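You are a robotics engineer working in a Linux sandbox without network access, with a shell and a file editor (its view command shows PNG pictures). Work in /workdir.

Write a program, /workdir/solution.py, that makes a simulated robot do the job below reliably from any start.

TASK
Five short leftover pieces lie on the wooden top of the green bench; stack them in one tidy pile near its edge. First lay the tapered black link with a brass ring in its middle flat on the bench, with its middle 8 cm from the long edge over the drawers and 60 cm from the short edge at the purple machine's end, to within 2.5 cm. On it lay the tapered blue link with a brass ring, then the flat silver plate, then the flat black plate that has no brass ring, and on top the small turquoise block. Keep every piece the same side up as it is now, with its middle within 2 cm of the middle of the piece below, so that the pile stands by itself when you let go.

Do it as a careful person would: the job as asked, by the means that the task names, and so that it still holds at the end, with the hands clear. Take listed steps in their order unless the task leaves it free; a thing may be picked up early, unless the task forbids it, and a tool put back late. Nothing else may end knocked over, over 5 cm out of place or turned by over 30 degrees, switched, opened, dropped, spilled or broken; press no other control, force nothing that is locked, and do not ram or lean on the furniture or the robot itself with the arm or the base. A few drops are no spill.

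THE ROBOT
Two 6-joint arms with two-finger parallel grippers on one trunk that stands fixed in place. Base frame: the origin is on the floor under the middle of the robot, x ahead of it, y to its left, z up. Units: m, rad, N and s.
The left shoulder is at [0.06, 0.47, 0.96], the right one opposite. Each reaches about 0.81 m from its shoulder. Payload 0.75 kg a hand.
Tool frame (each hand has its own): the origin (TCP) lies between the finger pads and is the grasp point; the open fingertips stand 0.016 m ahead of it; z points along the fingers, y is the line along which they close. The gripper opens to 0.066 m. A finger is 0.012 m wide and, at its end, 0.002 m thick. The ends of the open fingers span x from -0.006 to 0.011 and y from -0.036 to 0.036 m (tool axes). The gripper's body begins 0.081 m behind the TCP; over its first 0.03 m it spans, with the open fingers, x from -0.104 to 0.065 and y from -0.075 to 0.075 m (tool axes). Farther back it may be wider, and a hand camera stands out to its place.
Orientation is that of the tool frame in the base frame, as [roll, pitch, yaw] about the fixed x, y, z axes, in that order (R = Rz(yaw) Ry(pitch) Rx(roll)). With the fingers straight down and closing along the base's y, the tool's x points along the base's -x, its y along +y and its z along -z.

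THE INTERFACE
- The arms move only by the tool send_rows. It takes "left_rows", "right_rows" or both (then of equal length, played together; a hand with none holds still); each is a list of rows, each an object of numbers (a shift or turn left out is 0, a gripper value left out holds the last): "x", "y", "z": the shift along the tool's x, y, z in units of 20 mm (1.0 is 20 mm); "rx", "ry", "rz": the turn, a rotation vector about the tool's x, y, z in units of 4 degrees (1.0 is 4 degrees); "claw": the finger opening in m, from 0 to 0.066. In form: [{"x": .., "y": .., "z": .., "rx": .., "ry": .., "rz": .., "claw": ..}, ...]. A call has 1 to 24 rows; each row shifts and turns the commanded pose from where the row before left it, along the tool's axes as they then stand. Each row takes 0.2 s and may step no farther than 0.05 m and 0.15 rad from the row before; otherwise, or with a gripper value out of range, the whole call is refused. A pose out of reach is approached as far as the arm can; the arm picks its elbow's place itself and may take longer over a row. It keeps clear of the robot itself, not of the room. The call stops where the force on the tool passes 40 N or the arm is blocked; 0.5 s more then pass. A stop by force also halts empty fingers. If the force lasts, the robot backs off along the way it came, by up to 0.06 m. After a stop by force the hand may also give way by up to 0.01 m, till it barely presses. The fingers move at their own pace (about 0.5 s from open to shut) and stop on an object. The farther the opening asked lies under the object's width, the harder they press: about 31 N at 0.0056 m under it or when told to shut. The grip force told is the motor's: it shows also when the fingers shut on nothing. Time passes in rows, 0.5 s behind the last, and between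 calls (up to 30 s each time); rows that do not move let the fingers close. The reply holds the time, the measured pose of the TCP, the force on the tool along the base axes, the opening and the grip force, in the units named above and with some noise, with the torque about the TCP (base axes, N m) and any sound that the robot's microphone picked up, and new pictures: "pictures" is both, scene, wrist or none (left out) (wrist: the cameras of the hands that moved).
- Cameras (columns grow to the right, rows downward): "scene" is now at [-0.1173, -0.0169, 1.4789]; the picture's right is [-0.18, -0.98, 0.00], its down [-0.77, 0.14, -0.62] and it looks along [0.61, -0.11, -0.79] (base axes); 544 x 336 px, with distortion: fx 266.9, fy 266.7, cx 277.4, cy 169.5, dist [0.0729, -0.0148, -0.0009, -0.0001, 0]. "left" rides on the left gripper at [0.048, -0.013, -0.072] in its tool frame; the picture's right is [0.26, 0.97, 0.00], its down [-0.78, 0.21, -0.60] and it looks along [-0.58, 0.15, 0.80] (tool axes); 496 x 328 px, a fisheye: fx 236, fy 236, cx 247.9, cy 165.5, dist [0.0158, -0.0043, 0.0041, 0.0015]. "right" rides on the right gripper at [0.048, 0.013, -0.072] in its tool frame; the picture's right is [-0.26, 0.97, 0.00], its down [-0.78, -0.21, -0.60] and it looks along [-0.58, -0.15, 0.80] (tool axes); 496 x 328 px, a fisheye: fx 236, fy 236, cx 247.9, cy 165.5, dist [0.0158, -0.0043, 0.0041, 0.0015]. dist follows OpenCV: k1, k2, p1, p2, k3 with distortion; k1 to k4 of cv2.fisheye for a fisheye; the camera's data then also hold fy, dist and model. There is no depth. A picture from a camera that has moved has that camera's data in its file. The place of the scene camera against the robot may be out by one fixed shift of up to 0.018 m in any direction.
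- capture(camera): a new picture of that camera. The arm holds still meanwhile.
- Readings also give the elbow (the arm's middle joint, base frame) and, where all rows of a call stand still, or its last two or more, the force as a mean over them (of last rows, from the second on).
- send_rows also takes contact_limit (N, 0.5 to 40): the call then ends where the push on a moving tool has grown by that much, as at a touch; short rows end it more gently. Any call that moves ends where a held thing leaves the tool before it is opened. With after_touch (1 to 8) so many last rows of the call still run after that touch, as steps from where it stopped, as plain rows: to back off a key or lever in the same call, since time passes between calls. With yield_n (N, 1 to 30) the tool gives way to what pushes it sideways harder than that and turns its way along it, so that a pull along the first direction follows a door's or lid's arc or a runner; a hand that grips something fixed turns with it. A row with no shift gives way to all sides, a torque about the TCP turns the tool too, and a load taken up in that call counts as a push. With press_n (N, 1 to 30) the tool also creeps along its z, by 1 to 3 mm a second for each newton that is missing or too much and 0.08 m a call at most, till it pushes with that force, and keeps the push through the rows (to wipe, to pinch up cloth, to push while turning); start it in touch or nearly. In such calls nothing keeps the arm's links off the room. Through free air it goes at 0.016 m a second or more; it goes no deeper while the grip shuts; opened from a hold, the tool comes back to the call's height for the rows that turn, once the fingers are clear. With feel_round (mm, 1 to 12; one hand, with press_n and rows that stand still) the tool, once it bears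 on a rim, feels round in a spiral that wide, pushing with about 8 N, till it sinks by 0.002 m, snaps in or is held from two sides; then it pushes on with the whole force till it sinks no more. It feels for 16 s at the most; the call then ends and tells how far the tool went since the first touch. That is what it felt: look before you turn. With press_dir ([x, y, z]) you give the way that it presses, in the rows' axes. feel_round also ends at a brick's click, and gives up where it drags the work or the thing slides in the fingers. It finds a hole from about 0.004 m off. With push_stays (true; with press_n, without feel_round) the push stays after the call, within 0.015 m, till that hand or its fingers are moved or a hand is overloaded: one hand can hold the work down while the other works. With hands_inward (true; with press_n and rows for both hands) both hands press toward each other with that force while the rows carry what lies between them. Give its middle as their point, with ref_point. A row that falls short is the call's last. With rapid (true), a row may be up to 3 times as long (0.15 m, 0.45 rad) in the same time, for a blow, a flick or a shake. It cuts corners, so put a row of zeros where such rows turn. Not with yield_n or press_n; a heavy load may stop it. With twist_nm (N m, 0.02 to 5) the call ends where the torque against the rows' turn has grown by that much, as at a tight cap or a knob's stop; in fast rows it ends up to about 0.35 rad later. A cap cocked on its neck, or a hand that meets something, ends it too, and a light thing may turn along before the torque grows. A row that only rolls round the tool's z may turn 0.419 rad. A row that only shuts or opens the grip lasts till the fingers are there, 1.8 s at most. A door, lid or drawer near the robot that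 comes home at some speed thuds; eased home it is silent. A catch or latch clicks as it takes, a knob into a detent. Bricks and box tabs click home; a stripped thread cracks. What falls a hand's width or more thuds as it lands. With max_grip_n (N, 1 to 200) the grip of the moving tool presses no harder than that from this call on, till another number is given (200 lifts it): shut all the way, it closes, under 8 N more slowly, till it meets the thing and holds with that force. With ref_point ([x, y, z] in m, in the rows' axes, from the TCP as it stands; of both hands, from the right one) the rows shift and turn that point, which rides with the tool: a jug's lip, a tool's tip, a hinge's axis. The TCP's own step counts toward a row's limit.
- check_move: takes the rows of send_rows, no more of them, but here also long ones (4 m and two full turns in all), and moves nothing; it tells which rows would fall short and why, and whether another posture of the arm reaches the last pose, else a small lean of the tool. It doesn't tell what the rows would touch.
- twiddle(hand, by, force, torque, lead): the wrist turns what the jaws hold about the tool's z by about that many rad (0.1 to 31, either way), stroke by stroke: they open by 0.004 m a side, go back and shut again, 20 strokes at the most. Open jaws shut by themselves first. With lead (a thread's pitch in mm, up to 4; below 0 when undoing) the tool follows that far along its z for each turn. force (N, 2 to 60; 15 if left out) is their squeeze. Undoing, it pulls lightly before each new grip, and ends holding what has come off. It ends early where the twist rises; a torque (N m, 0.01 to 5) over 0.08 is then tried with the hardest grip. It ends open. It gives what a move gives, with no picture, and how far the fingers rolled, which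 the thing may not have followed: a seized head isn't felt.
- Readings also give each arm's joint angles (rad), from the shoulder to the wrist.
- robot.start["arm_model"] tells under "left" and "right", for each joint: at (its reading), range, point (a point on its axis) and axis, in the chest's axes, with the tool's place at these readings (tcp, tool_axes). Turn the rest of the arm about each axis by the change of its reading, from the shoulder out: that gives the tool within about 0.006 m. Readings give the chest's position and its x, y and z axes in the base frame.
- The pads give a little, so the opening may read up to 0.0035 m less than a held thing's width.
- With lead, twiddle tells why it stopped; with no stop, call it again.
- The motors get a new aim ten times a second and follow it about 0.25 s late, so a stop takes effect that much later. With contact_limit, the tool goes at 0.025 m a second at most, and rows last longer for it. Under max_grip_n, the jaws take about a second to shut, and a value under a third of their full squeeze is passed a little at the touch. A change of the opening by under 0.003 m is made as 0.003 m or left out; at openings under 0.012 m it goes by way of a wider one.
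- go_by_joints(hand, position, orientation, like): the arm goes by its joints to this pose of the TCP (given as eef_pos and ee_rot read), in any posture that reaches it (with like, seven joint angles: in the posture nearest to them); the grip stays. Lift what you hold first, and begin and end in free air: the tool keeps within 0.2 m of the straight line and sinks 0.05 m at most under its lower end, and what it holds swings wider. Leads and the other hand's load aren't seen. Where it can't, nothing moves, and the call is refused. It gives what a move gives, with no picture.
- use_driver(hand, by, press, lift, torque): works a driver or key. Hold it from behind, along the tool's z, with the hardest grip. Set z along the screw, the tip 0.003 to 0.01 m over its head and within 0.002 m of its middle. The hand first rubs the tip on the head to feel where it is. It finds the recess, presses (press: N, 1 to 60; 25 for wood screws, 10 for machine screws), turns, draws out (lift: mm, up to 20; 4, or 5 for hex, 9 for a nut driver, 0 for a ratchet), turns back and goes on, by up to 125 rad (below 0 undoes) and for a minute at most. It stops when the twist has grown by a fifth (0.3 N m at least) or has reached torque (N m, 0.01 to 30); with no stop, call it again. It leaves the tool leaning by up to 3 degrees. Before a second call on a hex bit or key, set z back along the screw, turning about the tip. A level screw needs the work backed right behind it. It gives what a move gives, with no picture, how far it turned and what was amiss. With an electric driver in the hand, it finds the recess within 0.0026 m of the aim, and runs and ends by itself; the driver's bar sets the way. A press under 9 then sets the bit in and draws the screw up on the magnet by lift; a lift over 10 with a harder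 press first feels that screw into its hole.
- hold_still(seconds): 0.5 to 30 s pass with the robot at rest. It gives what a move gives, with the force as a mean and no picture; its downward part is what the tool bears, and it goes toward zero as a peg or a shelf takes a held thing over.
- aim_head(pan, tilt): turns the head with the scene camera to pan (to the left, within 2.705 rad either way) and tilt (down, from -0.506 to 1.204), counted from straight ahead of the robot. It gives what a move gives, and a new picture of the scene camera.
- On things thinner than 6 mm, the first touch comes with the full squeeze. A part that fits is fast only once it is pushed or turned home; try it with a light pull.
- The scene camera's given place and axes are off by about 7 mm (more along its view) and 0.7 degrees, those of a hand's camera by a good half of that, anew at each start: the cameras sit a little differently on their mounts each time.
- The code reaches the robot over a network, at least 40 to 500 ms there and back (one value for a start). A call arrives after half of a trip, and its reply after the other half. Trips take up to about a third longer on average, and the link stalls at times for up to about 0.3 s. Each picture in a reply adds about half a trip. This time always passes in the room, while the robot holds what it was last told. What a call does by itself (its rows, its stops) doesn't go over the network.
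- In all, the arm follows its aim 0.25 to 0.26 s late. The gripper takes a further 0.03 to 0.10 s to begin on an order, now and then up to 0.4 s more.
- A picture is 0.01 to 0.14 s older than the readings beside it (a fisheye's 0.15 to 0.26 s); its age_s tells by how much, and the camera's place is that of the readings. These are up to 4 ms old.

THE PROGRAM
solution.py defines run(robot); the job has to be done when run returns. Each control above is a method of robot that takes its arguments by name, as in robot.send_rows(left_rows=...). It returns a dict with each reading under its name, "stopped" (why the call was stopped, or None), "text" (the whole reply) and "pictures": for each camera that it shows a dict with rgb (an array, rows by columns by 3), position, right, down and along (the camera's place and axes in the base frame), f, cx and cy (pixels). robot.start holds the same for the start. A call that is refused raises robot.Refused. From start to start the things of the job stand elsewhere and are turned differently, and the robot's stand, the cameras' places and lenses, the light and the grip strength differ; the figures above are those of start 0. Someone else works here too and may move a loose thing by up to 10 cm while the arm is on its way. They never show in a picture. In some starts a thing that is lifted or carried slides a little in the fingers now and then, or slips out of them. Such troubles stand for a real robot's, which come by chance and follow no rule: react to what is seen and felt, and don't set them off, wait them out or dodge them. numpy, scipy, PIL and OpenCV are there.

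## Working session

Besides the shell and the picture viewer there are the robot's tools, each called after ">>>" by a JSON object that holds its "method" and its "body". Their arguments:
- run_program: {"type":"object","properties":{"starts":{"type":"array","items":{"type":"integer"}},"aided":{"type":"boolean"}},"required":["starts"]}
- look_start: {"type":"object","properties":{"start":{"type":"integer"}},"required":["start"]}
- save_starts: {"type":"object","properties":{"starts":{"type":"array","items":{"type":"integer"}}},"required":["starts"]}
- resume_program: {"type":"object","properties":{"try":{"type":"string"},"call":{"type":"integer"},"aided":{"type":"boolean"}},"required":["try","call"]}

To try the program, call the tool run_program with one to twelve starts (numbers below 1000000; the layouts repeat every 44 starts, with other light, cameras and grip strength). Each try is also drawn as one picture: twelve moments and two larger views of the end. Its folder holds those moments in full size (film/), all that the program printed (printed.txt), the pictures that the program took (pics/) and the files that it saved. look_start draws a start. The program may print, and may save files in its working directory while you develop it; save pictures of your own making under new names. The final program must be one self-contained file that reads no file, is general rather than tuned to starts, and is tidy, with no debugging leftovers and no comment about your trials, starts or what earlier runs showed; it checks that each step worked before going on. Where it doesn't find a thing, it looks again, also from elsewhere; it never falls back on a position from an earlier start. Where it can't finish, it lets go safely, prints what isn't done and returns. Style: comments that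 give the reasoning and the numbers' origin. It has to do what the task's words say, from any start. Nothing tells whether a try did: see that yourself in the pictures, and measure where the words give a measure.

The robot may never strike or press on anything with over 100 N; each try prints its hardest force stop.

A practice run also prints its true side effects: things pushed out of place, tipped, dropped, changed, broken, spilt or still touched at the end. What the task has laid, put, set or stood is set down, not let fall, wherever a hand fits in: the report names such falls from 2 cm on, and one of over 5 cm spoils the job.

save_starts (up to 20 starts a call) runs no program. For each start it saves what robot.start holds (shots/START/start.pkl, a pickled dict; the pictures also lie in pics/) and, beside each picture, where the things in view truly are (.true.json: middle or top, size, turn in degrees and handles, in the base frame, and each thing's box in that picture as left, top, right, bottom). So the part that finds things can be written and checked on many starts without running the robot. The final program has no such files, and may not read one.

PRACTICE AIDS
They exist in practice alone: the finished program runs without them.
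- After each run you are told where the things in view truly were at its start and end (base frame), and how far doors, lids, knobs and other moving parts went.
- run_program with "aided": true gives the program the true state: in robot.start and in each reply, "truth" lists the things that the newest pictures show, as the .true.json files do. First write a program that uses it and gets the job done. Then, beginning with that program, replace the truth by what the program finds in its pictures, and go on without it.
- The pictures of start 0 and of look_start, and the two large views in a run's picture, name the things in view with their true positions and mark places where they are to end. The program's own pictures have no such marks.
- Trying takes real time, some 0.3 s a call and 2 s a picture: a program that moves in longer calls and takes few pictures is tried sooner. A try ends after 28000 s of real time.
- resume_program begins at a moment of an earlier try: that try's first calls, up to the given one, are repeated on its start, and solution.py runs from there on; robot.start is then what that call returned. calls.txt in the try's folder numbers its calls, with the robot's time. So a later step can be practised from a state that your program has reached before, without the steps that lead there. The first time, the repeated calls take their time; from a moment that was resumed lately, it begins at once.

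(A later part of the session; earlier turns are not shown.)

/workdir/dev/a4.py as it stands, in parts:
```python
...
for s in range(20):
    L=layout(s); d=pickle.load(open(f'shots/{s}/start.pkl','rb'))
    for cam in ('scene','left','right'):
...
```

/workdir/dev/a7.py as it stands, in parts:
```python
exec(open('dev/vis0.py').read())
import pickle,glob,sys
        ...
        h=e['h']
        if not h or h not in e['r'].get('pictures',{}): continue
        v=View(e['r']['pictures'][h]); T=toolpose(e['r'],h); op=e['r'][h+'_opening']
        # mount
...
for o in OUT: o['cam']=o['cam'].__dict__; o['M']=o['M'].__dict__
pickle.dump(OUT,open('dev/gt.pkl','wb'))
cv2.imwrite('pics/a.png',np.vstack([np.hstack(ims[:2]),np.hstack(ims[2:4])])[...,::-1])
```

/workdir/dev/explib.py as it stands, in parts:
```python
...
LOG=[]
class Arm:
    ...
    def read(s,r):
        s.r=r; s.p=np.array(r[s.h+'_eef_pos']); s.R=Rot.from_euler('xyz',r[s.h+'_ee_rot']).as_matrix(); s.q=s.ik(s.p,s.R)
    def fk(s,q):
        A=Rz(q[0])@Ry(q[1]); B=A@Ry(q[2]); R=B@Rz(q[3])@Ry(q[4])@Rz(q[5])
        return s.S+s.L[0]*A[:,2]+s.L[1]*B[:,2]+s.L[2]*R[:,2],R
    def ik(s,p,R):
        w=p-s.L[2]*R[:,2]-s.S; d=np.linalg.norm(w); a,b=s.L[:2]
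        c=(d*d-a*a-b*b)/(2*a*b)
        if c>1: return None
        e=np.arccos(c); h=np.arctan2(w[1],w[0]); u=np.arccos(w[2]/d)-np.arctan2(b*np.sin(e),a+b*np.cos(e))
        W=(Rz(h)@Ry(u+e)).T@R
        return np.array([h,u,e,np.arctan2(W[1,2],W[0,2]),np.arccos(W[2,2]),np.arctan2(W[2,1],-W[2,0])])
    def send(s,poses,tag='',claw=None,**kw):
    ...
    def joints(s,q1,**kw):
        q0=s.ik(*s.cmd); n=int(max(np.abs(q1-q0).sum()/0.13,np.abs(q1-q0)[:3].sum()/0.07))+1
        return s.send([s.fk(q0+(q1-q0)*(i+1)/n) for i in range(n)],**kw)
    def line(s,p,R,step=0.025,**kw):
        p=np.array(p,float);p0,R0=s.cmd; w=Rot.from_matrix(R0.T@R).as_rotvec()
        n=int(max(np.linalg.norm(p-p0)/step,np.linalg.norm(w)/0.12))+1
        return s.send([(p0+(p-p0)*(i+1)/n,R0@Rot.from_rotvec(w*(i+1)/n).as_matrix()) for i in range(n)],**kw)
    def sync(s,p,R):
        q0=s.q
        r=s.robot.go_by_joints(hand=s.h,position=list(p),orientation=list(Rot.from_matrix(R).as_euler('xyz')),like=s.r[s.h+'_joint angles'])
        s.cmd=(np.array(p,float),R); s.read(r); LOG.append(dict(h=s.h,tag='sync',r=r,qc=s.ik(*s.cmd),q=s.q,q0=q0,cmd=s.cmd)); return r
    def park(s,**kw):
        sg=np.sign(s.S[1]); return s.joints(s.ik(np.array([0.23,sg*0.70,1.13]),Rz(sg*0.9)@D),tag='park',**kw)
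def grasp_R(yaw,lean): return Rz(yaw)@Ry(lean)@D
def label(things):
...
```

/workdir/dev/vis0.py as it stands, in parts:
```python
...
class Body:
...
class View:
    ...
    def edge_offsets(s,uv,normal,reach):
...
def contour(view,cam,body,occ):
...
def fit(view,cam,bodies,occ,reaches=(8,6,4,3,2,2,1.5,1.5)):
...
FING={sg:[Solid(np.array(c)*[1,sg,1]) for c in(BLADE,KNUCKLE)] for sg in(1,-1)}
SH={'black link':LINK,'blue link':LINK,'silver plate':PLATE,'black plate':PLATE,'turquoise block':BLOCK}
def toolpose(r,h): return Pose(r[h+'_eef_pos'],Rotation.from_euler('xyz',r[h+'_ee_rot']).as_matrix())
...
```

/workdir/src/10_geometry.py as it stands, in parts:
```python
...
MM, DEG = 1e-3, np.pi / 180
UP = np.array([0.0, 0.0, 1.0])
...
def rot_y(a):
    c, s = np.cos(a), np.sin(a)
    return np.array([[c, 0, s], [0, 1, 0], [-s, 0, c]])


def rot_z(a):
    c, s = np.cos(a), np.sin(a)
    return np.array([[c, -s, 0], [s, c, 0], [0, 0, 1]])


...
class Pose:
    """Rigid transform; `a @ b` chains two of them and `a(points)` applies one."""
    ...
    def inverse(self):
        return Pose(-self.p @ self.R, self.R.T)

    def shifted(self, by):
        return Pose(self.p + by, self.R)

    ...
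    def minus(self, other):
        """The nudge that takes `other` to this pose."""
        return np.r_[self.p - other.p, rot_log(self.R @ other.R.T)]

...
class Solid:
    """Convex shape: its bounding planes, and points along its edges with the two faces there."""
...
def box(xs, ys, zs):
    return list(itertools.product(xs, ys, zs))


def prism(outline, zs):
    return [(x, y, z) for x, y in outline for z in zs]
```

View /workdir/pics/a.png

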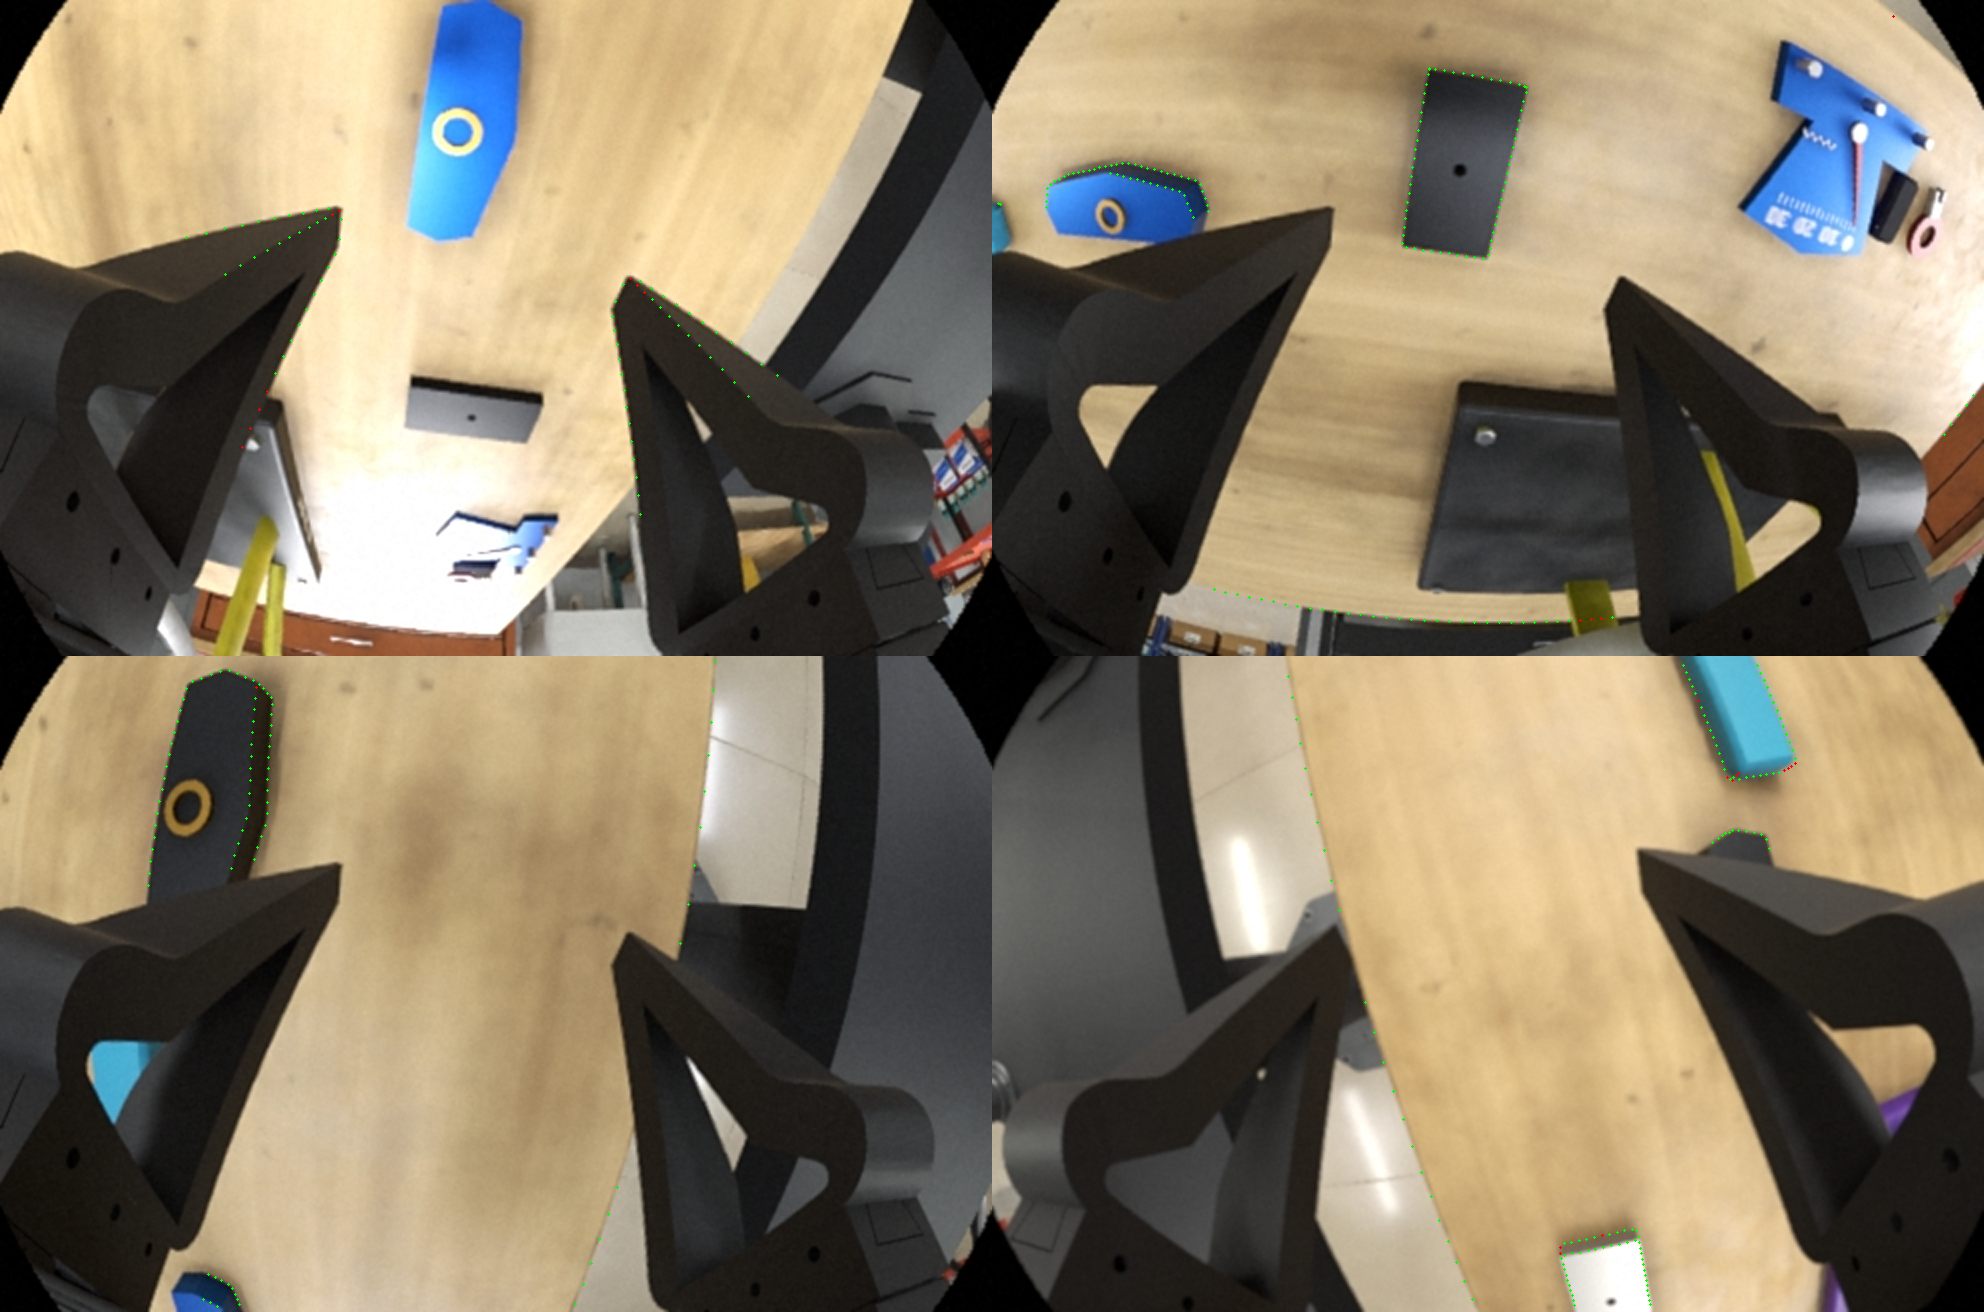

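```bash
cd /workdir; cat > dev/a8.py <<'E'
exec(open('dev/vis0.py').read())
import pickle,glob,sys
from scipy.optimize import minimize
np.set_printoptions(precision=2,suppress=True,linewidth=170)
G=pickle.load(open('dev/gt.pkl','rb'))
def mk(d): return Pose(d['p'],d['R'])
def link(a): return Solid(prism([(-a[0],-a[1]),(a[0],-a[1]),(a[2],-a[3]),(a[4],a[5]),(0,a[6]),(-a[4],a[5]),(-a[2],-a[3])],(0,a[7])))
def block(a):
    x,y,z,c,e=a
    return Solid(box((-x,x),(c-y,y-c),(c,z-c))+box((e-x,x-e),(-y,y),(c,z-c))+box((e-x,x-e),(c-y,y-c),(0,z)))
def plate(a): return Solid(box((-a[0],a[0]),(-a[1],a[1]),(0,a[2])))
V=[View(o['e']['r']['pictures'][o['h']]) for o in G]
def cost(sol,names):
    ts=[]
    for o,v in zip(G,V):
        cam=mk(o['cam']);M=mk(o['M']);op=0.066
        if np.sqrt(o['cov'][3,3]+o['cov'][4,4])>0.35*DEG: continue
        occ=[(s,cam@M.inverse()@Pose([0,sg*op/2,0]),.002) for sg in(1,-1) for s in FING[sg]]
        for k in names:
            L=o['L'][k]
            if np.hypot(L[0]-cam.p[0],L[1]-cam.p[1])>0.17: continue
            b=Body(sol,Pose([L[0],L[1],.9],rot_z(L[2])),[1]*6)
            P,uv,n,Gd,w,sil=contour(v,cam,b,occ)
            if len(P)<25: continue
            t,g=v.edge_offsets(uv,n,np.full(len(P),3.)); ok=g>10
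            J=Gd[ok,:2]; t=t[ok]; x=np.linalg.solve(J.T@J+np.eye(2)*1e6,J.T@t); ts.append(t-J@x)
    t=np.concatenate(ts); return np.mean(np.log(1+(t/0.4)**2))
for nm,f,a,names in(('link',link,[45,18,50,4,45,10,18,16],['black link','blue link']),('block',block,[39,15,20,3,3],['turquoise block']),('plate',plate,[40,20,10],['silver plate','black plate'])):
    a=np.array(a,float); c0=cost(f(a),names); print(nm,c0)
    for st in(1,.5,.25):
        for i in range(len(a)):
            for sg in(1,-1):
                while True:
                    b=a.copy(); b[i]+=sg*st; c=cost(f(b),names)
                    if c<c0: a,c0=b,c
                    else: break
    print(nm,a,c0,flush=True)
# fingers
SV=[]
for s in range(20):
    d=pickle.load(open(f'shots/{s}/start.pkl','rb'))
    for h in('left','right'): v=View(d['pictures'][h]); SV.append([v,toolpose(d,h).inverse()@v.told,d[h+'_opening']])
def blade(a,sg): return Solid(np.array([(a[0],0,16),(-a[0],0,16),(a[0],a[1],16),(-a[0],a[1],16),(a[2],a[3],-38),(a[2],a[4],-38),(-a[5],a[6],-54),(-a[5],27,-54)])*[1,sg,1],3)
a=np.array([5,2,15,6,27,31,8.]);rng=np.random.default_rng(0)
def ff(a,sv,p0,re):
    cam=Body(None,p0,[.005]*3+[.006]*3)
    r=fit(sv[0],cam,[Body(blade(a,sg),Pose([0,sg*sv[2]/2,0]),[1e-6]*6) for sg in(1,-1)],lambda c:[(FING[sg][1],Pose([0,sg*sv[2]/2,0]),.002) for sg in(1,-1)],re); return r,cam.pose
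for sv in SV:
    c=[ff(a,sv,sv[1].shifted(rng.normal(0,.004,3)*(k>0)),(15,10,6,4,3,2,2)) for k in range(8)]
    sv.append(max(c,key=lambda x:x[0]['score'])[1])
def fc(a): return -np.mean([(lambda r:r['score']/sum(g[1] for g in r['good']))(ff(a,sv,sv[3],(3,2))[0]) for sv in SV])
c0=fc(a);print(c0)
for st in(1,.5,.25):
    for i in range(len(a)):
        for sg in(1,-1):
            while True:
                b=a.copy(); b[i]+=sg*st; c=fc(b)
                if c<c0: a,c0=b,c
                else: break
print('blade',a,c0)
D=np.array([ff(a,sv,sv[3],(3,2,2))[1].minus(sv[1]) for sv in SV]); D[:,:3]*=1e3; D[:,3:]/=DEG; print(D.mean(0),D.std(0),np.abs(D).max(0))
E
time python3 dev/a8.py
```

```text
link 0.3252843150842455
link [45. 18. 50.  4. 45. 10. 18. 16.] 0.3252843150842455
block 0.4000649042125793
block [39. 15. 20.  3.  3.] 0.4000649042125793
plate 0.33409780000065653
plate [40. 20. 10.] 0.33409780000065653
-0.6152918034107027
blade [ 5.    1.5  15.75  6.25 27.25 31.5   8.  ] -0.6806581382726782
[-2.38  0.11 -0.02 -0.1  -0.55  0.03] [3.8  2.44 4.63 0.36 0.22 0.28] [ 8.74  5.6  11.04  0.76  1.15  0.55]
real	0m22.821s
user	0m22.235s
sys	0m0.707s
```

```bash
cd /workdir; cat > dev/a9.py <<'E'
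exec(open('dev/vis0.py').read())
import pickle,sys
np.set_printoptions(precision=1,suppress=True,linewidth=170)
G=pickle.load(open('dev/gt.pkl','rb'))
def mk(d): return Pose(d['p'],d['R'])
def jac(q,sy):
    S=np.array([.06,sy,.96]);A=rot_z(q[0])@rot_y(q[1]);B=A@rot_y(q[2]);C=B@rot_z(q[3]);R=C@rot_y(q[4])@rot_z(q[5])
    E=S+.3058*A[:,2];W=E+.3*B[:,2];p=W+.2*R[:,2]
    ax=np.array([UP,A[:,1],A[:,1],B[:,2],C[:,1],R[:,2]]);pt=np.array([S,S,E,W,W,W])
    return np.vstack([np.cross(ax,p-pt).T,ax.T])
last=None
for o in G:
    if np.sqrt(o['cov'][3,3]+o['cov'][4,4])>0.4*DEG: continue
    e=o['e'];d=(mk(o['cam'])@mk(o['M']).inverse()).minus(mk(o['T'])); J=jac(e['q'],.47 if o['h']=='left' else -.47)
    if (o['f'],o['h'])!=last: print(o['f'][9:-8],o['h']); last=(o['f'],o['h'])
    print('  q',np.degrees(e['q']).round(0).astype(int),'dq',np.linalg.solve(J,d)/DEG,'dir',''.join('+' if x>.003 else '-' if x<-.003 else '0' for x in e['q']-e['q0']),'dp',d[:3]*1e3,'dr',d[3:]/DEG)
E
python3 dev/a9.py | sed -n 1,62p
```

```text
start0 left
  q [ -27   50   29    0  102 -117] dq [-1.1  2.5 -5.5  2.3  5.2  1.8] dir 0+-0-0 dp [-2.8 -0.5  5.6] dr [ 3.   1.  -2.4]
  q [ -27   50   41    0   91 -117] dq [-1.2  2.6 -5.7  2.5  5.3  1.7] dir 0++0-0 dp [ 0.3 -2.9  6. ] dr [ 3.2  0.8 -3. ]
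  q [-9 28 64  0 88 -9] dq [-1.1  0.8 -3.1  2.5  4.8  1.9] dir 0++0-0 dp [-4.3  1.1 10.2] dr [ 2.9  2.1 -3.1]
  q [-9 30 71  0 79 -9] dq [-1.2  1.6 -3.   2.8  4.3  1.6] dir 0++0-0 dp [-1.5  0.4  2.9] dr [ 3.2  2.5 -3.3]
  q [ -45   47   48  -23   65 -129] dq [-0.6  2.3 -5.3  2.5  5.1  1.1] dir 0++--+ dp [-0.4 -2.3  2.1] dr [ 2.8 -1.  -3.7]
start0 right
  q [ 36  31  60   0  90 -53] dq [ 0.2 -2.4  2.7 -0.5 -2.6  1.8] dir 0++0-- dp [-2.5 -1.6  5. ] dr [ 1.  -2.1 -1.6]
  q [ 37  32  67   0  81 -53] dq [-0.  -1.3  1.7 -0.  -2.1  1.5] dir 0++0-0 dp [ 0.2 -0.2  1.8] dr [ 1.  -1.4 -1.5]
start1 left
  q [ -46   19   76    0   85 -136] dq [ 1.1 -0.4 -1.3 -2.8  2.2  3.7] dir 0++0-0 dp [-3.5  0.8  9.1] dr [-1.6  2.4 -2.3]
  q [-20  51  28   0 103 159] dq [ 1.1  0.5 -2.1 -2.3  1.8  3.8] dir 0+-0-0 dp [-0.   2.3  6.4] dr [-2.1  1.  -3.2]
  q [-20  51  39   0  92 159] dq [ 1.   1.  -3.3 -2.3  2.4  3.8] dir 0++0-0 dp [3.3 0.6 7.7] dr [-2.2  1.  -2.7]
start1 right
  q [ 56  29  63   0  89 -34] dq [-2.4 -1.  -0.4  3.4  3.6  3.7] dir 0++--- dp [ -1.4 -13.5  10. ] dr [ 0.1  4.  -6.2]
  q [ 56  30  70   0  80 -34] dq [-2.2 -0.2 -1.2  3.3  3.7  3.7] dir 0++0-0 dp [ 0.5 -9.9  7.8] dr [-0.1  4.  -6.6]
  q [ 27  35  53   0  92 -63] dq [-2.3  0.6 -2.4  3.4  5.   3.9] dir -+-0-- dp [ -4.3 -10.2   8.2] dr [ 1.5  4.3 -6.1]
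  q [ 27  36  61   0  83 -63] dq [-2.3  1.4 -3.5  3.5  5.3  3.7] dir +++0-+ dp [-0.1 -8.   6.7] dr [ 1.6  4.4 -6.4]
start10 left
  q [ -46   34   56    0   91 -136] dq [-1.6 -1.9  0.8  1.1 -1.4 -2. ] dir -+00-0 dp [-6.4 -6.7 11.3] dr [-1.1 -2.5  0.4]
  q [ -46   35   63    0   82 -136] dq [-1.9 -1.1 -0.   1.3 -1.8 -2.4] dir 0++0-0 dp [ -3.5 -11.9   9.4] dr [-1.2 -3.   0.3]
  q [ -18   27   65    0   88 -108] dq [-1.4 -2.5  2.1  1.4 -2.1 -1.9] dir +++0-+ dp [-4.8 -4.8  8.3] dr [ 0.6 -2.8  0.4]
  q [ -18   28   73    0   79 -108] dq [-1.4 -1.4  0.5  1.2 -1.2 -1.6] dir 0++0-0 dp [-0.1 -6.6  8.1] dr [ 0.5 -2.4  0. ]
  q [-1 13 84  0 83 -1] dq [-0.8 -2.   0.5  1.7  0.4 -1.1] dir 0++0-0 dp [-5.3  0.8 10.4] dr [ 1.7 -1.2  0. ]
  q [-1 15 91  0 74 -1] dq [-0.8 -1.7  0.7  1.7 -0.6 -1.2] dir 0++0-0 dp [-1.9  0.4  7.1] dr [ 1.6 -1.6 -0.1]
  q [ -49   38   49    0   94 -139] dq [-2.2 -0.4 -1.1  2.1  0.1 -2.4] dir -+-0-- dp [-6.8 -9.9  9. ] dr [ 0.3 -2.5  0.3]
  q [ -49   39   57    0   84 -139] dq [-1.8 -1.2  0.1  1.3 -2.  -2.4] dir 0++0-0 dp [ -3.9 -11.8   9.3] dr [-1.5 -3.   0.4]
start10 right
  q [ 49  43  41   0  97 -40] dq [-0.7 -0.4 -0.4 -0.1  1.9  0.4] dir 0+-0-0 dp [ 0.9 -8.3  5.8] dr [-0.9  0.7 -1.1]
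  q [ 49  43  50   0  88 -40] dq [-0.6  0.4 -1.4  0.1  2.3  0.2] dir 0++0-0 dp [ 2.5 -5.5  4.2] dr [-0.9  0.9 -0.9]
  q [ 54  54  31  25  64 139] dq [-0.  -0.4 -0.8 -1.   1.6  1.7] dir ++-+-+ dp [-0.4 -3.8  6.4] dr [-0.8  0.3 -0.7]
  q [ 54  55  40  27  56 135] dq [ 1.3  1.8 -5.5 -5.7  3.9  5.3] dir 0+++-- dp [-0.9  4.2  4.6] dr [-3.2 -1.3 -0.6]
start11 left
  q [ -50   25   69    0   87 -140] dq [ 1.1  0.9 -2.9 -1.3  5.3  1.5] dir 0++0-+ dp [-1.7  7.2  8.3] dr [ 1.7  3.2 -0.4]
  q [ -50   26   76    0   78 -140] dq [ 1.4  1.9 -3.5 -1.7  5.3  1.8] dir 0++0-0 dp [2.1 4.3 4. ] dr [ 1.7  3.7 -0.1]
  q [-45  45  39   7  90 135] dq [ 1.6  1.7 -4.  -2.   5.3  2.4] dir ++-0-0 dp [1.5 9.7 4. ] dr [ 1.   3.5 -0.3]
  q [-45  45  48   7  81 134] dq [ 1.6  2.2 -4.8 -2.   5.5  2.5] dir 0++0-- dp [4.9 7.3 3.9] dr [ 1.1  3.4 -0.1]
  q [ -59   49   33  -10   82 -149] dq [-3.6 -4.9  8.1  7.8 -3.8 -0.8] dir -+-0-+ dp [-16.    6.7  -0.8] dr [ 3.4 -6.6 -1.2]
  q [ -59   49   43  -10   72 -148] dq [ 1.5  2.7 -5.5 -2.4  6.8  1.2] dir 0++--+ dp [3.6 5.5 1.4] dr [ 2.1  3.7 -0.8]
start11 right
  q [ 54  21  74   0  85 -36] dq [ 0.1 -3.1  2.6  2.  -3.2 -2.3] dir +++0-0 dp [-7.9  2.6  8.3] dr [ 4.2 -0.5  2.2]
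  q [ 54  23  82   0  76 -36] dq [ 0.1 -2.7  2.6  1.9 -3.9 -2.4] dir 0++0-0 dp [-5.5  4.9  6.2] dr [ 4.3 -0.8  2. ]
  q [ 44  25  69   0  87 -46] dq [-0.2 -3.9  4.   2.1 -4.1 -2.6] dir 0++0-0 dp [-7.5  0.7  7.8] dr [ 4.3 -1.4  2.3]
  q [ 43  26  76   0  78 -46] dq [-0.4 -2.7  3.1  2.3 -4.2 -2.8] dir 0++0-0 dp [-3.6  3.3  4.3] dr [ 4.2 -1.2  1.9]
  q [ 28  56  27  35  79 117] dq [-0.2 -5.2  7.6  1.3 -5.4 -3.7] dir ++-0-0 dp [-1.9 -1.4 16.3] dr [ 2.5 -3.4 -0.3]
  q [ 28  55  38  37  71 111] dq [ 0.  -2.7  2.9  0.8 -3.5 -2.2] dir 0-++-- dp [ 2.9  1.3 15.4] dr [ 1.9 -3.4 -0.5]
  q [ 57  42  44   0  96 -33] dq [ -0.7  -7.1  11.6   3.9 -10.1  -1.7] dir ++-0-- dp [-10.2  -1.5   1.4] dr [6.9 0.3 1.4]
  q [ 57  42  52   0  86 -32] dq [ 0.1 -2.9  3.8  1.9 -4.6 -2.4] dir 00+0-0 dp [-5.3  4.7  5.6] dr [ 4.1 -0.4  2.3]
start13 left
  q [ -46   34   55    0   92 -136] dq [-1.1  0.5 -1.7  1.8  1.3 -1.4] dir -+00-- dp [-1.  -3.5  4.6] dr [ 1.3 -1.2  0.3]
  q [ -46   35   63    0   82 -136] dq [-1.3  1.2 -2.6  1.9  1.6 -1.3] dir 0++0-0 dp [ 1.2 -6.5  3.1] dr [ 1.5 -1.2 -0.2]
  q [-29  36  53   0  92 151] dq [-0.7 -0.2 -0.7  1.9  0.4 -0.7] dir ++-0-+ dp [ 0.9 -0.1  5.1] dr [ 1.4 -1.3  0. ]
  q [-29  36  61   0  83 151] dq [-0.7  0.6 -1.4  1.9  0.4 -0.7] dir 0++0-0 dp [ 4.1 -1.8  2.5] dr [ 1.4 -1.3 -0.3]
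  q [ -59   49   33  -10   82 -149] dq [-0.3 -3.1  5.6  0.7 -4.1  1.7] dir -+-0-+ dp [-2.   3.4  0.7] dr [-1.  -1.8 -1. ]
  q [ -59   49   43  -10   72 -147] dq [-1.1  1.5 -3.   2.   1.4 -1.6] dir 00+--+ dp [-1.5 -7.   1.3] dr [ 0.9 -1.4  0. ]
start13 right
  q [ 43  53  25   7  97 135] dq [-0.1 -1.6  1.5  1.8 -1.1  1.7] dir ++-0-0 dp [-4.2  2.7  8.6] dr [ 2.1  0.6 -1.6]
  q [ 43  52  36   7  86 133] dq [ 0.  -0.4 -0.4  1.6 -0.4  1.7] dir 0-+0-- dp [-2.1  6.   6.9] dr [ 2.   0.5 -1.7]
  q [ 27   8  90   0  82 -64] dq [-1.1 -1.5  0.6  1.8 -0.2  0.4] dir -++0-- dp [-3.  -1.7  6.2] dr [ 2.1 -0.2 -1.7]
  q [ 27  10  97   0  73 -63] dq [-1.1 -1.4  0.5  1.8 -0.5  0.2] dir +++0-+ dp [-0.7 -1.   5.6] dr [ 2.2 -0.4 -1.8]
  q [ 29  50  33  26  83 119] dq [-0.2 -2.4  2.8  1.5 -1.8  1.2] dir ++---- dp [-3.6  0.3 10.8] dr [ 1.9  0.3 -1.9]
  q [ 29  50  42  27  75 115] dq [-0.  -0.9  0.5  1.3 -1.   1.6] dir 00++-- dp [0.2 3.7 8.7] dr [ 1.7  0.2 -1.9]
```

```bash
cd /workdir
cat > dev/exp3.py <<'E'
def run(robot):
    A={h:Arm(robot,h) for h in('left','right')}
    LOG.append(dict(h=None,tag='start',r=robot.start))
    for a in A.values():
        a.line(a.p+[0,0,0.05],a.R); a.park(); a.sync(*a.cmd)
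    r=robot.aim_head(pan=0,tilt=0.8); L=label(r['truth']); LOG[0]['L']=L
    rng=np.random.default_rng(1)
    for h,k in(('left','blue link'),('right','silver plate')):
        a=A[h]; x,y,yaw=L[k]; R=grasp_R(yaw,0); P=np.array([x,y,0.99])
        a.joints(a.ik(P+[0,0,0.08],R),tag='over')
        a.line(P,R); a.send([a.cmd]*2,tag='still',pictures='wrist')
        for d in ([1,0,0],[-1,0,0],[0,1,0],[0,-1,0],[0,0,1],[0,0,-1],[0,0,-1],[0,0,1]):
            P=P+np.array(d)*0.02
            a.line(P,R,step=0.01,tag='move'); a.send([a.cmd],tag='still',pictures='wrist')
        # single joint steps
        for j in(1,2,4,0):
            q=a.ik(*a.cmd)
            for st in [-.01]*5+[.005]*8+[.01]*2+[-.01]:
                st=st*(0.5 if j in(0,4) else 1.2)
                q[j]+=st; a.send([a.fk(q)],tag=f'step{j}')
        a.line(P+[0,0,0.1],R); a.park()
    l,r=A['left'],A['right']
    l.joints(l.ik(np.array([0.3,0.12,1.15]),grasp_R(np.pi,0)),tag='pose')
    r.joints(r.ik(np.array([0.3,-0.13,1.22]),grasp_R(-np.pi/2,-0.9)),tag='pose')
    r.send([r.cmd]*2,tag='other',pictures='both')
    pickle.dump(LOG,open('log.pkl','wb'))
E
cat dev/explib.py dev/exp3.py > solution.py
```

```text
(no output)
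```

>>> {"method": "run_program", "body": {"starts": [10,13], "aided": true}}

```text
start 10: the program crashed; ended at 206 s after 186 calls; force stops 0; side effects: none; picture: runs/005_start10/film.png
truly, at the start (base frame, m): rocker link middle [0.385, 0.13, 0.908], turned 90.0 degrees; wheel bench middle [0.644, 0.3, 0.45], turned -90.0 degrees; rocker link middle [0.478, 0.336, 0.908], turned 90.0 degrees; brake adapter middle [0.389, -0.086, 0.905], turned 90.0 degrees; brake adapter middle [0.428, 0.464, 0.905], turned -180.0 degrees; hose block middle [0.578, 0.117, 0.91], turned 90.0 degrees; spoke threader crank middle [0.55, -0.453, 0.944], turned to 0.0 degrees (shut 0.0, open 360.0); thread rolling die middle [0.564, -0.354, 0.962], turned to 0.0 degrees (shut 0.0, open 360.0); spoke clamp jaw middle [0.522, -0.28, 0.965], slid to 0.0 (shut 0.0, open 0.034); spoke clamp lever middle [0.59, -0.28, 1.002], turned to 0.0 degrees (shut 0.0, open 60.0)
truly, at the end (base frame, m): rocker link middle [0.385, 0.13, 0.908], turned 90.0 degrees; wheel bench middle [0.644, 0.3, 0.45], turned -90.0 degrees; rocker link middle [0.478, 0.336, 0.908], turned 90.0 degrees; brake adapter middle [0.389, -0.086, 0.905], turned 90.0 degrees; brake adapter middle [0.428, 0.464, 0.905], turned -180.0 degrees; hose block middle [0.578, 0.117, 0.91], turned 90.0 degrees; spoke threader crank middle [0.55, -0.453, 0.944], turned to 0.0 degrees (shut 0.0, open 360.0)
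truly, parts that move: spoke threader crank turns from 0 (shut) to 360 (open) degrees: 0 at the start, 0 to 0 on the way, 0 at the end; thread rolling die turns from 0 (shut) to 360 (open) degrees: 0 at the start, 0 to 0 on the way, 0 at the end; spoke clamp jaw slides from 0 (shut) to 34 (open) mm: 0 at the start, 0 to 0 on the way, 0 at the end; spoke clamp lever turns from 0 (shut) to 60 (open) degrees: 0 at the start, 0 to 0 on the way, 0 at the end; rim feeler slides from 0 (shut) to 20 (open) mm: 0 at the start, 0 to 0 on the way, 0 at the end; wheel in the truing stand turns from 0 (shut) to 360 (open) degrees: 0 at the start, 0 to 0 on the way, 0 at the end; rotor feeler slides from 0 (shut) to 20 (open) mm: 0 at the start, 0 to 0 on the way, 0 at the end; wheel bench upper left drawer slides from 0 (shut) to 380 (open) mm: 0 at the start, 0 to 0 on the way, 0 at the end
Traceback (most recent call last):
  File "solution.py", line 86, in run
    r.joints(r.ik(np.array([0.3,-0.13,1.22]),grasp_R(-np.pi/2,-0.9)),tag='pose')
    ~~~~~~~~^^^^^^^^^^^^^^^^^^^^^^^^^^^^^^^^^^^^^^^^^^^^^^^^^^^^^^^^^^^^^^^^^^^^
  File "solution.py", line 40, in joints
    q0=s.ik(*s.cmd); n=int(max(np.abs(q1-q0).sum()/0.13,np.abs(q1-q0)[:3].sum()/0.07))+1
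                                      ~~^~~
TypeError: unsupported operand type(s) for -: 'NoneType' and 'float'

start 13: the program crashed; ended at 218 s after 183 calls; force stops 0; side effects: none; picture: runs/005_start13/film.png
truly, at the start (base frame, m): rocker link middle [0.451, -0.07, 0.908], turned 90.0 degrees; wheel bench middle [0.594, 0.15, 0.45], turned -90.0 degrees; rocker link middle [0.386, 0.129, 0.908], turned 90.0 degrees; brake adapter middle [0.364, -0.316, 0.905], turned 90.0 degrees; brake adapter middle [0.476, 0.235, 0.905], turned -180.0 degrees; hose block middle [0.528, -0.112, 0.91], turned 90.0 degrees; spoke clamp jaw middle [0.472, -0.43, 0.965], slid to 0.0 (shut 0.0, open 0.034); spoke clamp lever middle [0.54, -0.43, 1.002], turned to 0.0 degrees (shut 0.0, open 60.0); thread rolling die middle [0.514, -0.504, 0.962], turned to 0.0 degrees (shut 0.0, open 360.0); wheel bench upper right drawer middle [0.491, -0.214, 0.714], slid to 0.0 (shut 0.0, open 0.38); gauge needle middle [0.672, 0.045, 1.07], turned to 135.0 degrees (shut 0.0, open 270.0); rotor feeler middle [0.664, 0.025, 0.995], slid to 0.0 (shut 0.0, open 0.02); rag middle [0.68, -0.247, 0.903], its own corners [[0.749, -0.317, 0.906], [0.751, -0.179, 0.905], [0.612, -0.176, 0.903], [0.61, -0.315, 0.904]], 100% lying open; spoke tension meter middle [0.456, 0.45, 0.91], turned -90.0 degrees
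truly, at the end (base frame, m): rocker link middle [0.451, -0.07, 0.908], turned 90.0 degrees; wheel bench middle [0.594, 0.15, 0.45], turned -90.0 degrees; rocker link middle [0.386, 0.129, 0.908], turned 90.0 degrees; brake adapter middle [0.364, -0.316, 0.905], turned 90.0 degrees; brake adapter middle [0.476, 0.235, 0.905], turned -180.0 degrees; hose block middle [0.528, -0.112, 0.91], turned 90.0 degrees; spoke threader crank middle [0.5, -0.603, 0.944], turned to 0.0 degrees (shut 0.0, open 360.0); thread rolling die middle [0.514, -0.504, 0.962], turned to 0.0 degrees (shut 0.0, open 360.0); spoke clamp jaw middle [0.472, -0.43, 0.965], slid to 0.0 (shut 0.0, open 0.034); rotor feeler middle [0.664, 0.025, 0.995], slid to 0.0 (shut 0.0, open 0.02); spoke clamp lever middle [0.54, -0.43, 1.002], turned to 0.0 degrees (shut 0.0, open 60.0); spoke tension meter middle [0.456, 0.45, 0.91], turned -90.0 degrees
truly, parts that move: spoke clamp jaw slides from 0 (shut) to 34 (open) mm: 0 at the start, 0 to 0 on the way, 0 at the end; spoke clamp lever turns from 0 (shut) to 60 (open) degrees: 0 at the start, 0 to 0 on the way, 0 at the end; thread rolling die turns from 0 (shut) to 360 (open) degrees: 0 at the start, 0 to 0 on the way, 0 at the end; wheel bench upper right drawer slides from 0 (shut) to 380 (open) mm: 0 at the start, 0 to 0 on the way, 0 at the end; gauge needle turns from 0 (shut) to 270 (open) degrees: 135 at the start, 135 to 135 on the way, 135 at the end; rotor feeler slides from 0 (shut) to 20 (open) mm: 0 at the start, 0 to 0 on the way, 0 at the end; rim feeler slides from 0 (shut) to 20 (open) mm: 0 at the start, 0 to 0 on the way, 0 at the end; wheel in the truing stand turns from 0 (shut) to 360 (open) degrees: 0 at the start, 0 to 0 on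 the way, 0 at the end
Traceback (most recent call last):
  File "solution.py", line 86, in run
    r.joints(r.ik(np.array([0.3,-0.13,1.22]),grasp_R(-np.pi/2,-0.9)),tag='pose')
    ~~~~~~~~^^^^^^^^^^^^^^^^^^^^^^^^^^^^^^^^^^^^^^^^^^^^^^^^^^^^^^^^^^^^^^^^^^^^
  File "solution.py", line 40, in joints
    q0=s.ik(*s.cmd); n=int(max(np.abs(q1-q0).sum()/0.13,np.abs(q1-q0)[:3].sum()/0.07))+1
                                      ~~^~~
TypeError: unsupported operand type(s) for -: 'NoneType' and 'float'
```

```bash
cd /workdir; sed -i 's/^def run(robot):/def run(robot):\n    try: work(robot)\n    finally: pickle.dump(LOG,open("log.pkl","wb"))\ndef work(robot):/; s/np.array(\[0.3,-0.13,1.22\]),grasp_R(-np.pi\/2,-0.9)/np.array([0.3,-0.10,1.22]),grasp_R(np.pi\/2,-0.9)/; s/np.array(\[0.3,0.12,1.15\]),grasp_R(np.pi,0)/np.array([0.3,0.12,1.10]),grasp_R(0,0)/' dev/exp3.py; cat dev/explib.py dev/exp3.py > solution.py
```

```text
(no output)
```

>>> {"method": "run_program", "body": {"starts": [10,13], "aided": true}}

```text
start 10: the program ran to its end; ended at 213 s after 189 calls; force stops 0; side effects: none; picture: runs/006_start10/film.png
truly, at the start (base frame, m): rocker link middle [0.385, 0.13, 0.908], turned 90.0 degrees; wheel bench middle [0.644, 0.3, 0.45], turned -90.0 degrees; rocker link middle [0.478, 0.336, 0.908], turned 90.0 degrees; brake adapter middle [0.389, -0.086, 0.905], turned 90.0 degrees; brake adapter middle [0.428, 0.464, 0.905], turned -180.0 degrees; hose block middle [0.578, 0.117, 0.91], turned 90.0 degrees; spoke threader crank middle [0.55, -0.453, 0.944], turned to 0.0 degrees (shut 0.0, open 360.0); thread rolling die middle [0.564, -0.354, 0.962], turned to 0.0 degrees (shut 0.0, open 360.0); spoke clamp jaw middle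 [0.522, -0.28, 0.965], slid to 0.0 (shut 0.0, open 0.034); spoke clamp lever middle [0.59, -0.28, 1.002], turned to 0.0 degrees (shut 0.0, open 60.0)
truly, at the end (base frame, m): rocker link middle [0.385, 0.13, 0.908], turned 90.0 degrees; wheel bench middle [0.644, 0.3, 0.45], turned -90.0 degrees; rocker link middle [0.478, 0.336, 0.908], turned 90.0 degrees; brake adapter middle [0.389, -0.086, 0.905], turned 90.0 degrees; brake adapter middle [0.428, 0.464, 0.905], turned -180.0 degrees; hose block middle [0.578, 0.117, 0.91], turned 90.0 degrees; spoke clamp jaw middle [0.522, -0.28, 0.965], slid to 0.0 (shut 0.0, open 0.034); rotor feeler middle [0.714, 0.175, 0.995], slid to 0.0 (shut 0.0, open 0.02)
truly, parts that move: spoke threader crank turns from 0 (shut) to 360 (open) degrees: 0 at the start, 0 to 0 on the way, 0 at the end; thread rolling die turns from 0 (shut) to 360 (open) degrees: 0 at the start, 0 to 0 on the way, 0 at the end; spoke clamp jaw slides from 0 (shut) to 34 (open) mm: 0 at the start, 0 to 0 on the way, 0 at the end; spoke clamp lever turns from 0 (shut) to 60 (open) degrees: 0 at the start, 0 to 0 on the way, 0 at the end; rim feeler slides from 0 (shut) to 20 (open) mm: 0 at the start, 0 to 0 on the way, 0 at the end; wheel in the truing stand turns from 0 (shut) to 360 (open) degrees: 0 at the start, 0 to 0 on the way, 0 at the end; rotor feeler slides from 0 (shut) to 20 (open) mm: 0 at the start, 0 to 0 on the way, 0 at the end; wheel bench upper left drawer slides from 0 (shut) to 380 (open) mm: 0 at the start, 0 to 0 on the way, 0 at the end

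start 13: the program ran to its end; ended at 226 s after 186 calls; force stops 0; side effects: none; picture: runs/006_start13/film.png
truly, at the start (base frame, m): rocker link middle [0.451, -0.07, 0.908], turned 90.0 degrees; wheel bench middle [0.594, 0.15, 0.45], turned -90.0 degrees; rocker link middle [0.386, 0.129, 0.908], turned 90.0 degrees; brake adapter middle [0.364, -0.316, 0.905], turned 90.0 degrees; brake adapter middle [0.476, 0.235, 0.905], turned -180.0 degrees; hose block middle [0.528, -0.112, 0.91], turned 90.0 degrees; spoke clamp jaw middle [0.472, -0.43, 0.965], slid to 0.0 (shut 0.0, open 0.034); spoke clamp lever middle [0.54, -0.43, 1.002], turned to 0.0 degrees (shut 0.0, open 60.0); thread rolling die middle [0.514, -0.504, 0.962], turned to 0.0 degrees (shut 0.0, open 360.0); wheel bench upper right drawer middle [0.491, -0.214, 0.714], slid to 0.0 (shut 0.0, open 0.38); gauge needle middle [0.672, 0.045, 1.07], turned to 135.0 degrees (shut 0.0, open 270.0); rotor feeler middle [0.664, 0.025, 0.995], slid to 0.0 (shut 0.0, open 0.02); rag middle [0.68, -0.247, 0.903], its own corners [[0.749, -0.317, 0.906], [0.751, -0.179, 0.905], [0.612, -0.176, 0.903], [0.61, -0.315, 0.904]], 100% lying open; spoke tension meter middle [0.456, 0.45, 0.91], turned -90.0 degrees
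truly, at the end (base frame, m): rocker link middle [0.451, -0.07, 0.908], turned 90.0 degrees; wheel bench middle [0.594, 0.15, 0.45], turned -90.0 degrees; rocker link middle [0.386, 0.129, 0.908], turned 90.0 degrees; brake adapter middle [0.364, -0.316, 0.905], turned 90.0 degrees; brake adapter middle [0.476, 0.235, 0.905], turned -180.0 degrees; hose block middle [0.528, -0.112, 0.91], turned 90.0 degrees; gauge needle middle [0.672, 0.045, 1.07], turned to 135.0 degrees (shut 0.0, open 270.0); rotor feeler middle [0.664, 0.025, 0.995], slid to 0.0 (shut 0.0, open 0.02); spoke tension meter middle [0.456, 0.45, 0.91], turned -90.0 degrees
truly, parts that move: spoke clamp jaw slides from 0 (shut) to 34 (open) mm: 0 at the start, 0 to 0 on the way, 0 at the end; spoke clamp lever turns from 0 (shut) to 60 (open) degrees: 0 at the start, 0 to 0 on the way, 0 at the end; thread rolling die turns from 0 (shut) to 360 (open) degrees: 0 at the start, 0 to 0 on the way, 0 at the end; wheel bench upper right drawer slides from 0 (shut) to 380 (open) mm: 0 at the start, 0 to 0 on the way, 0 at the end; gauge needle turns from 0 (shut) to 270 (open) degrees: 135 at the start, 135 to 135 on the way, 135 at the end; rotor feeler slides from 0 (shut) to 20 (open) mm: 0 at the start, 0 to 0 on the way, 0 at the end; rim feeler slides from 0 (shut) to 20 (open) mm: 0 at the start, 0 to 0 on the way, 0 at the end; wheel in the truing stand turns from 0 (shut) to 360 (open) degrees: 0 at the start, 0 to 0 on the way, 0 at the end
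```

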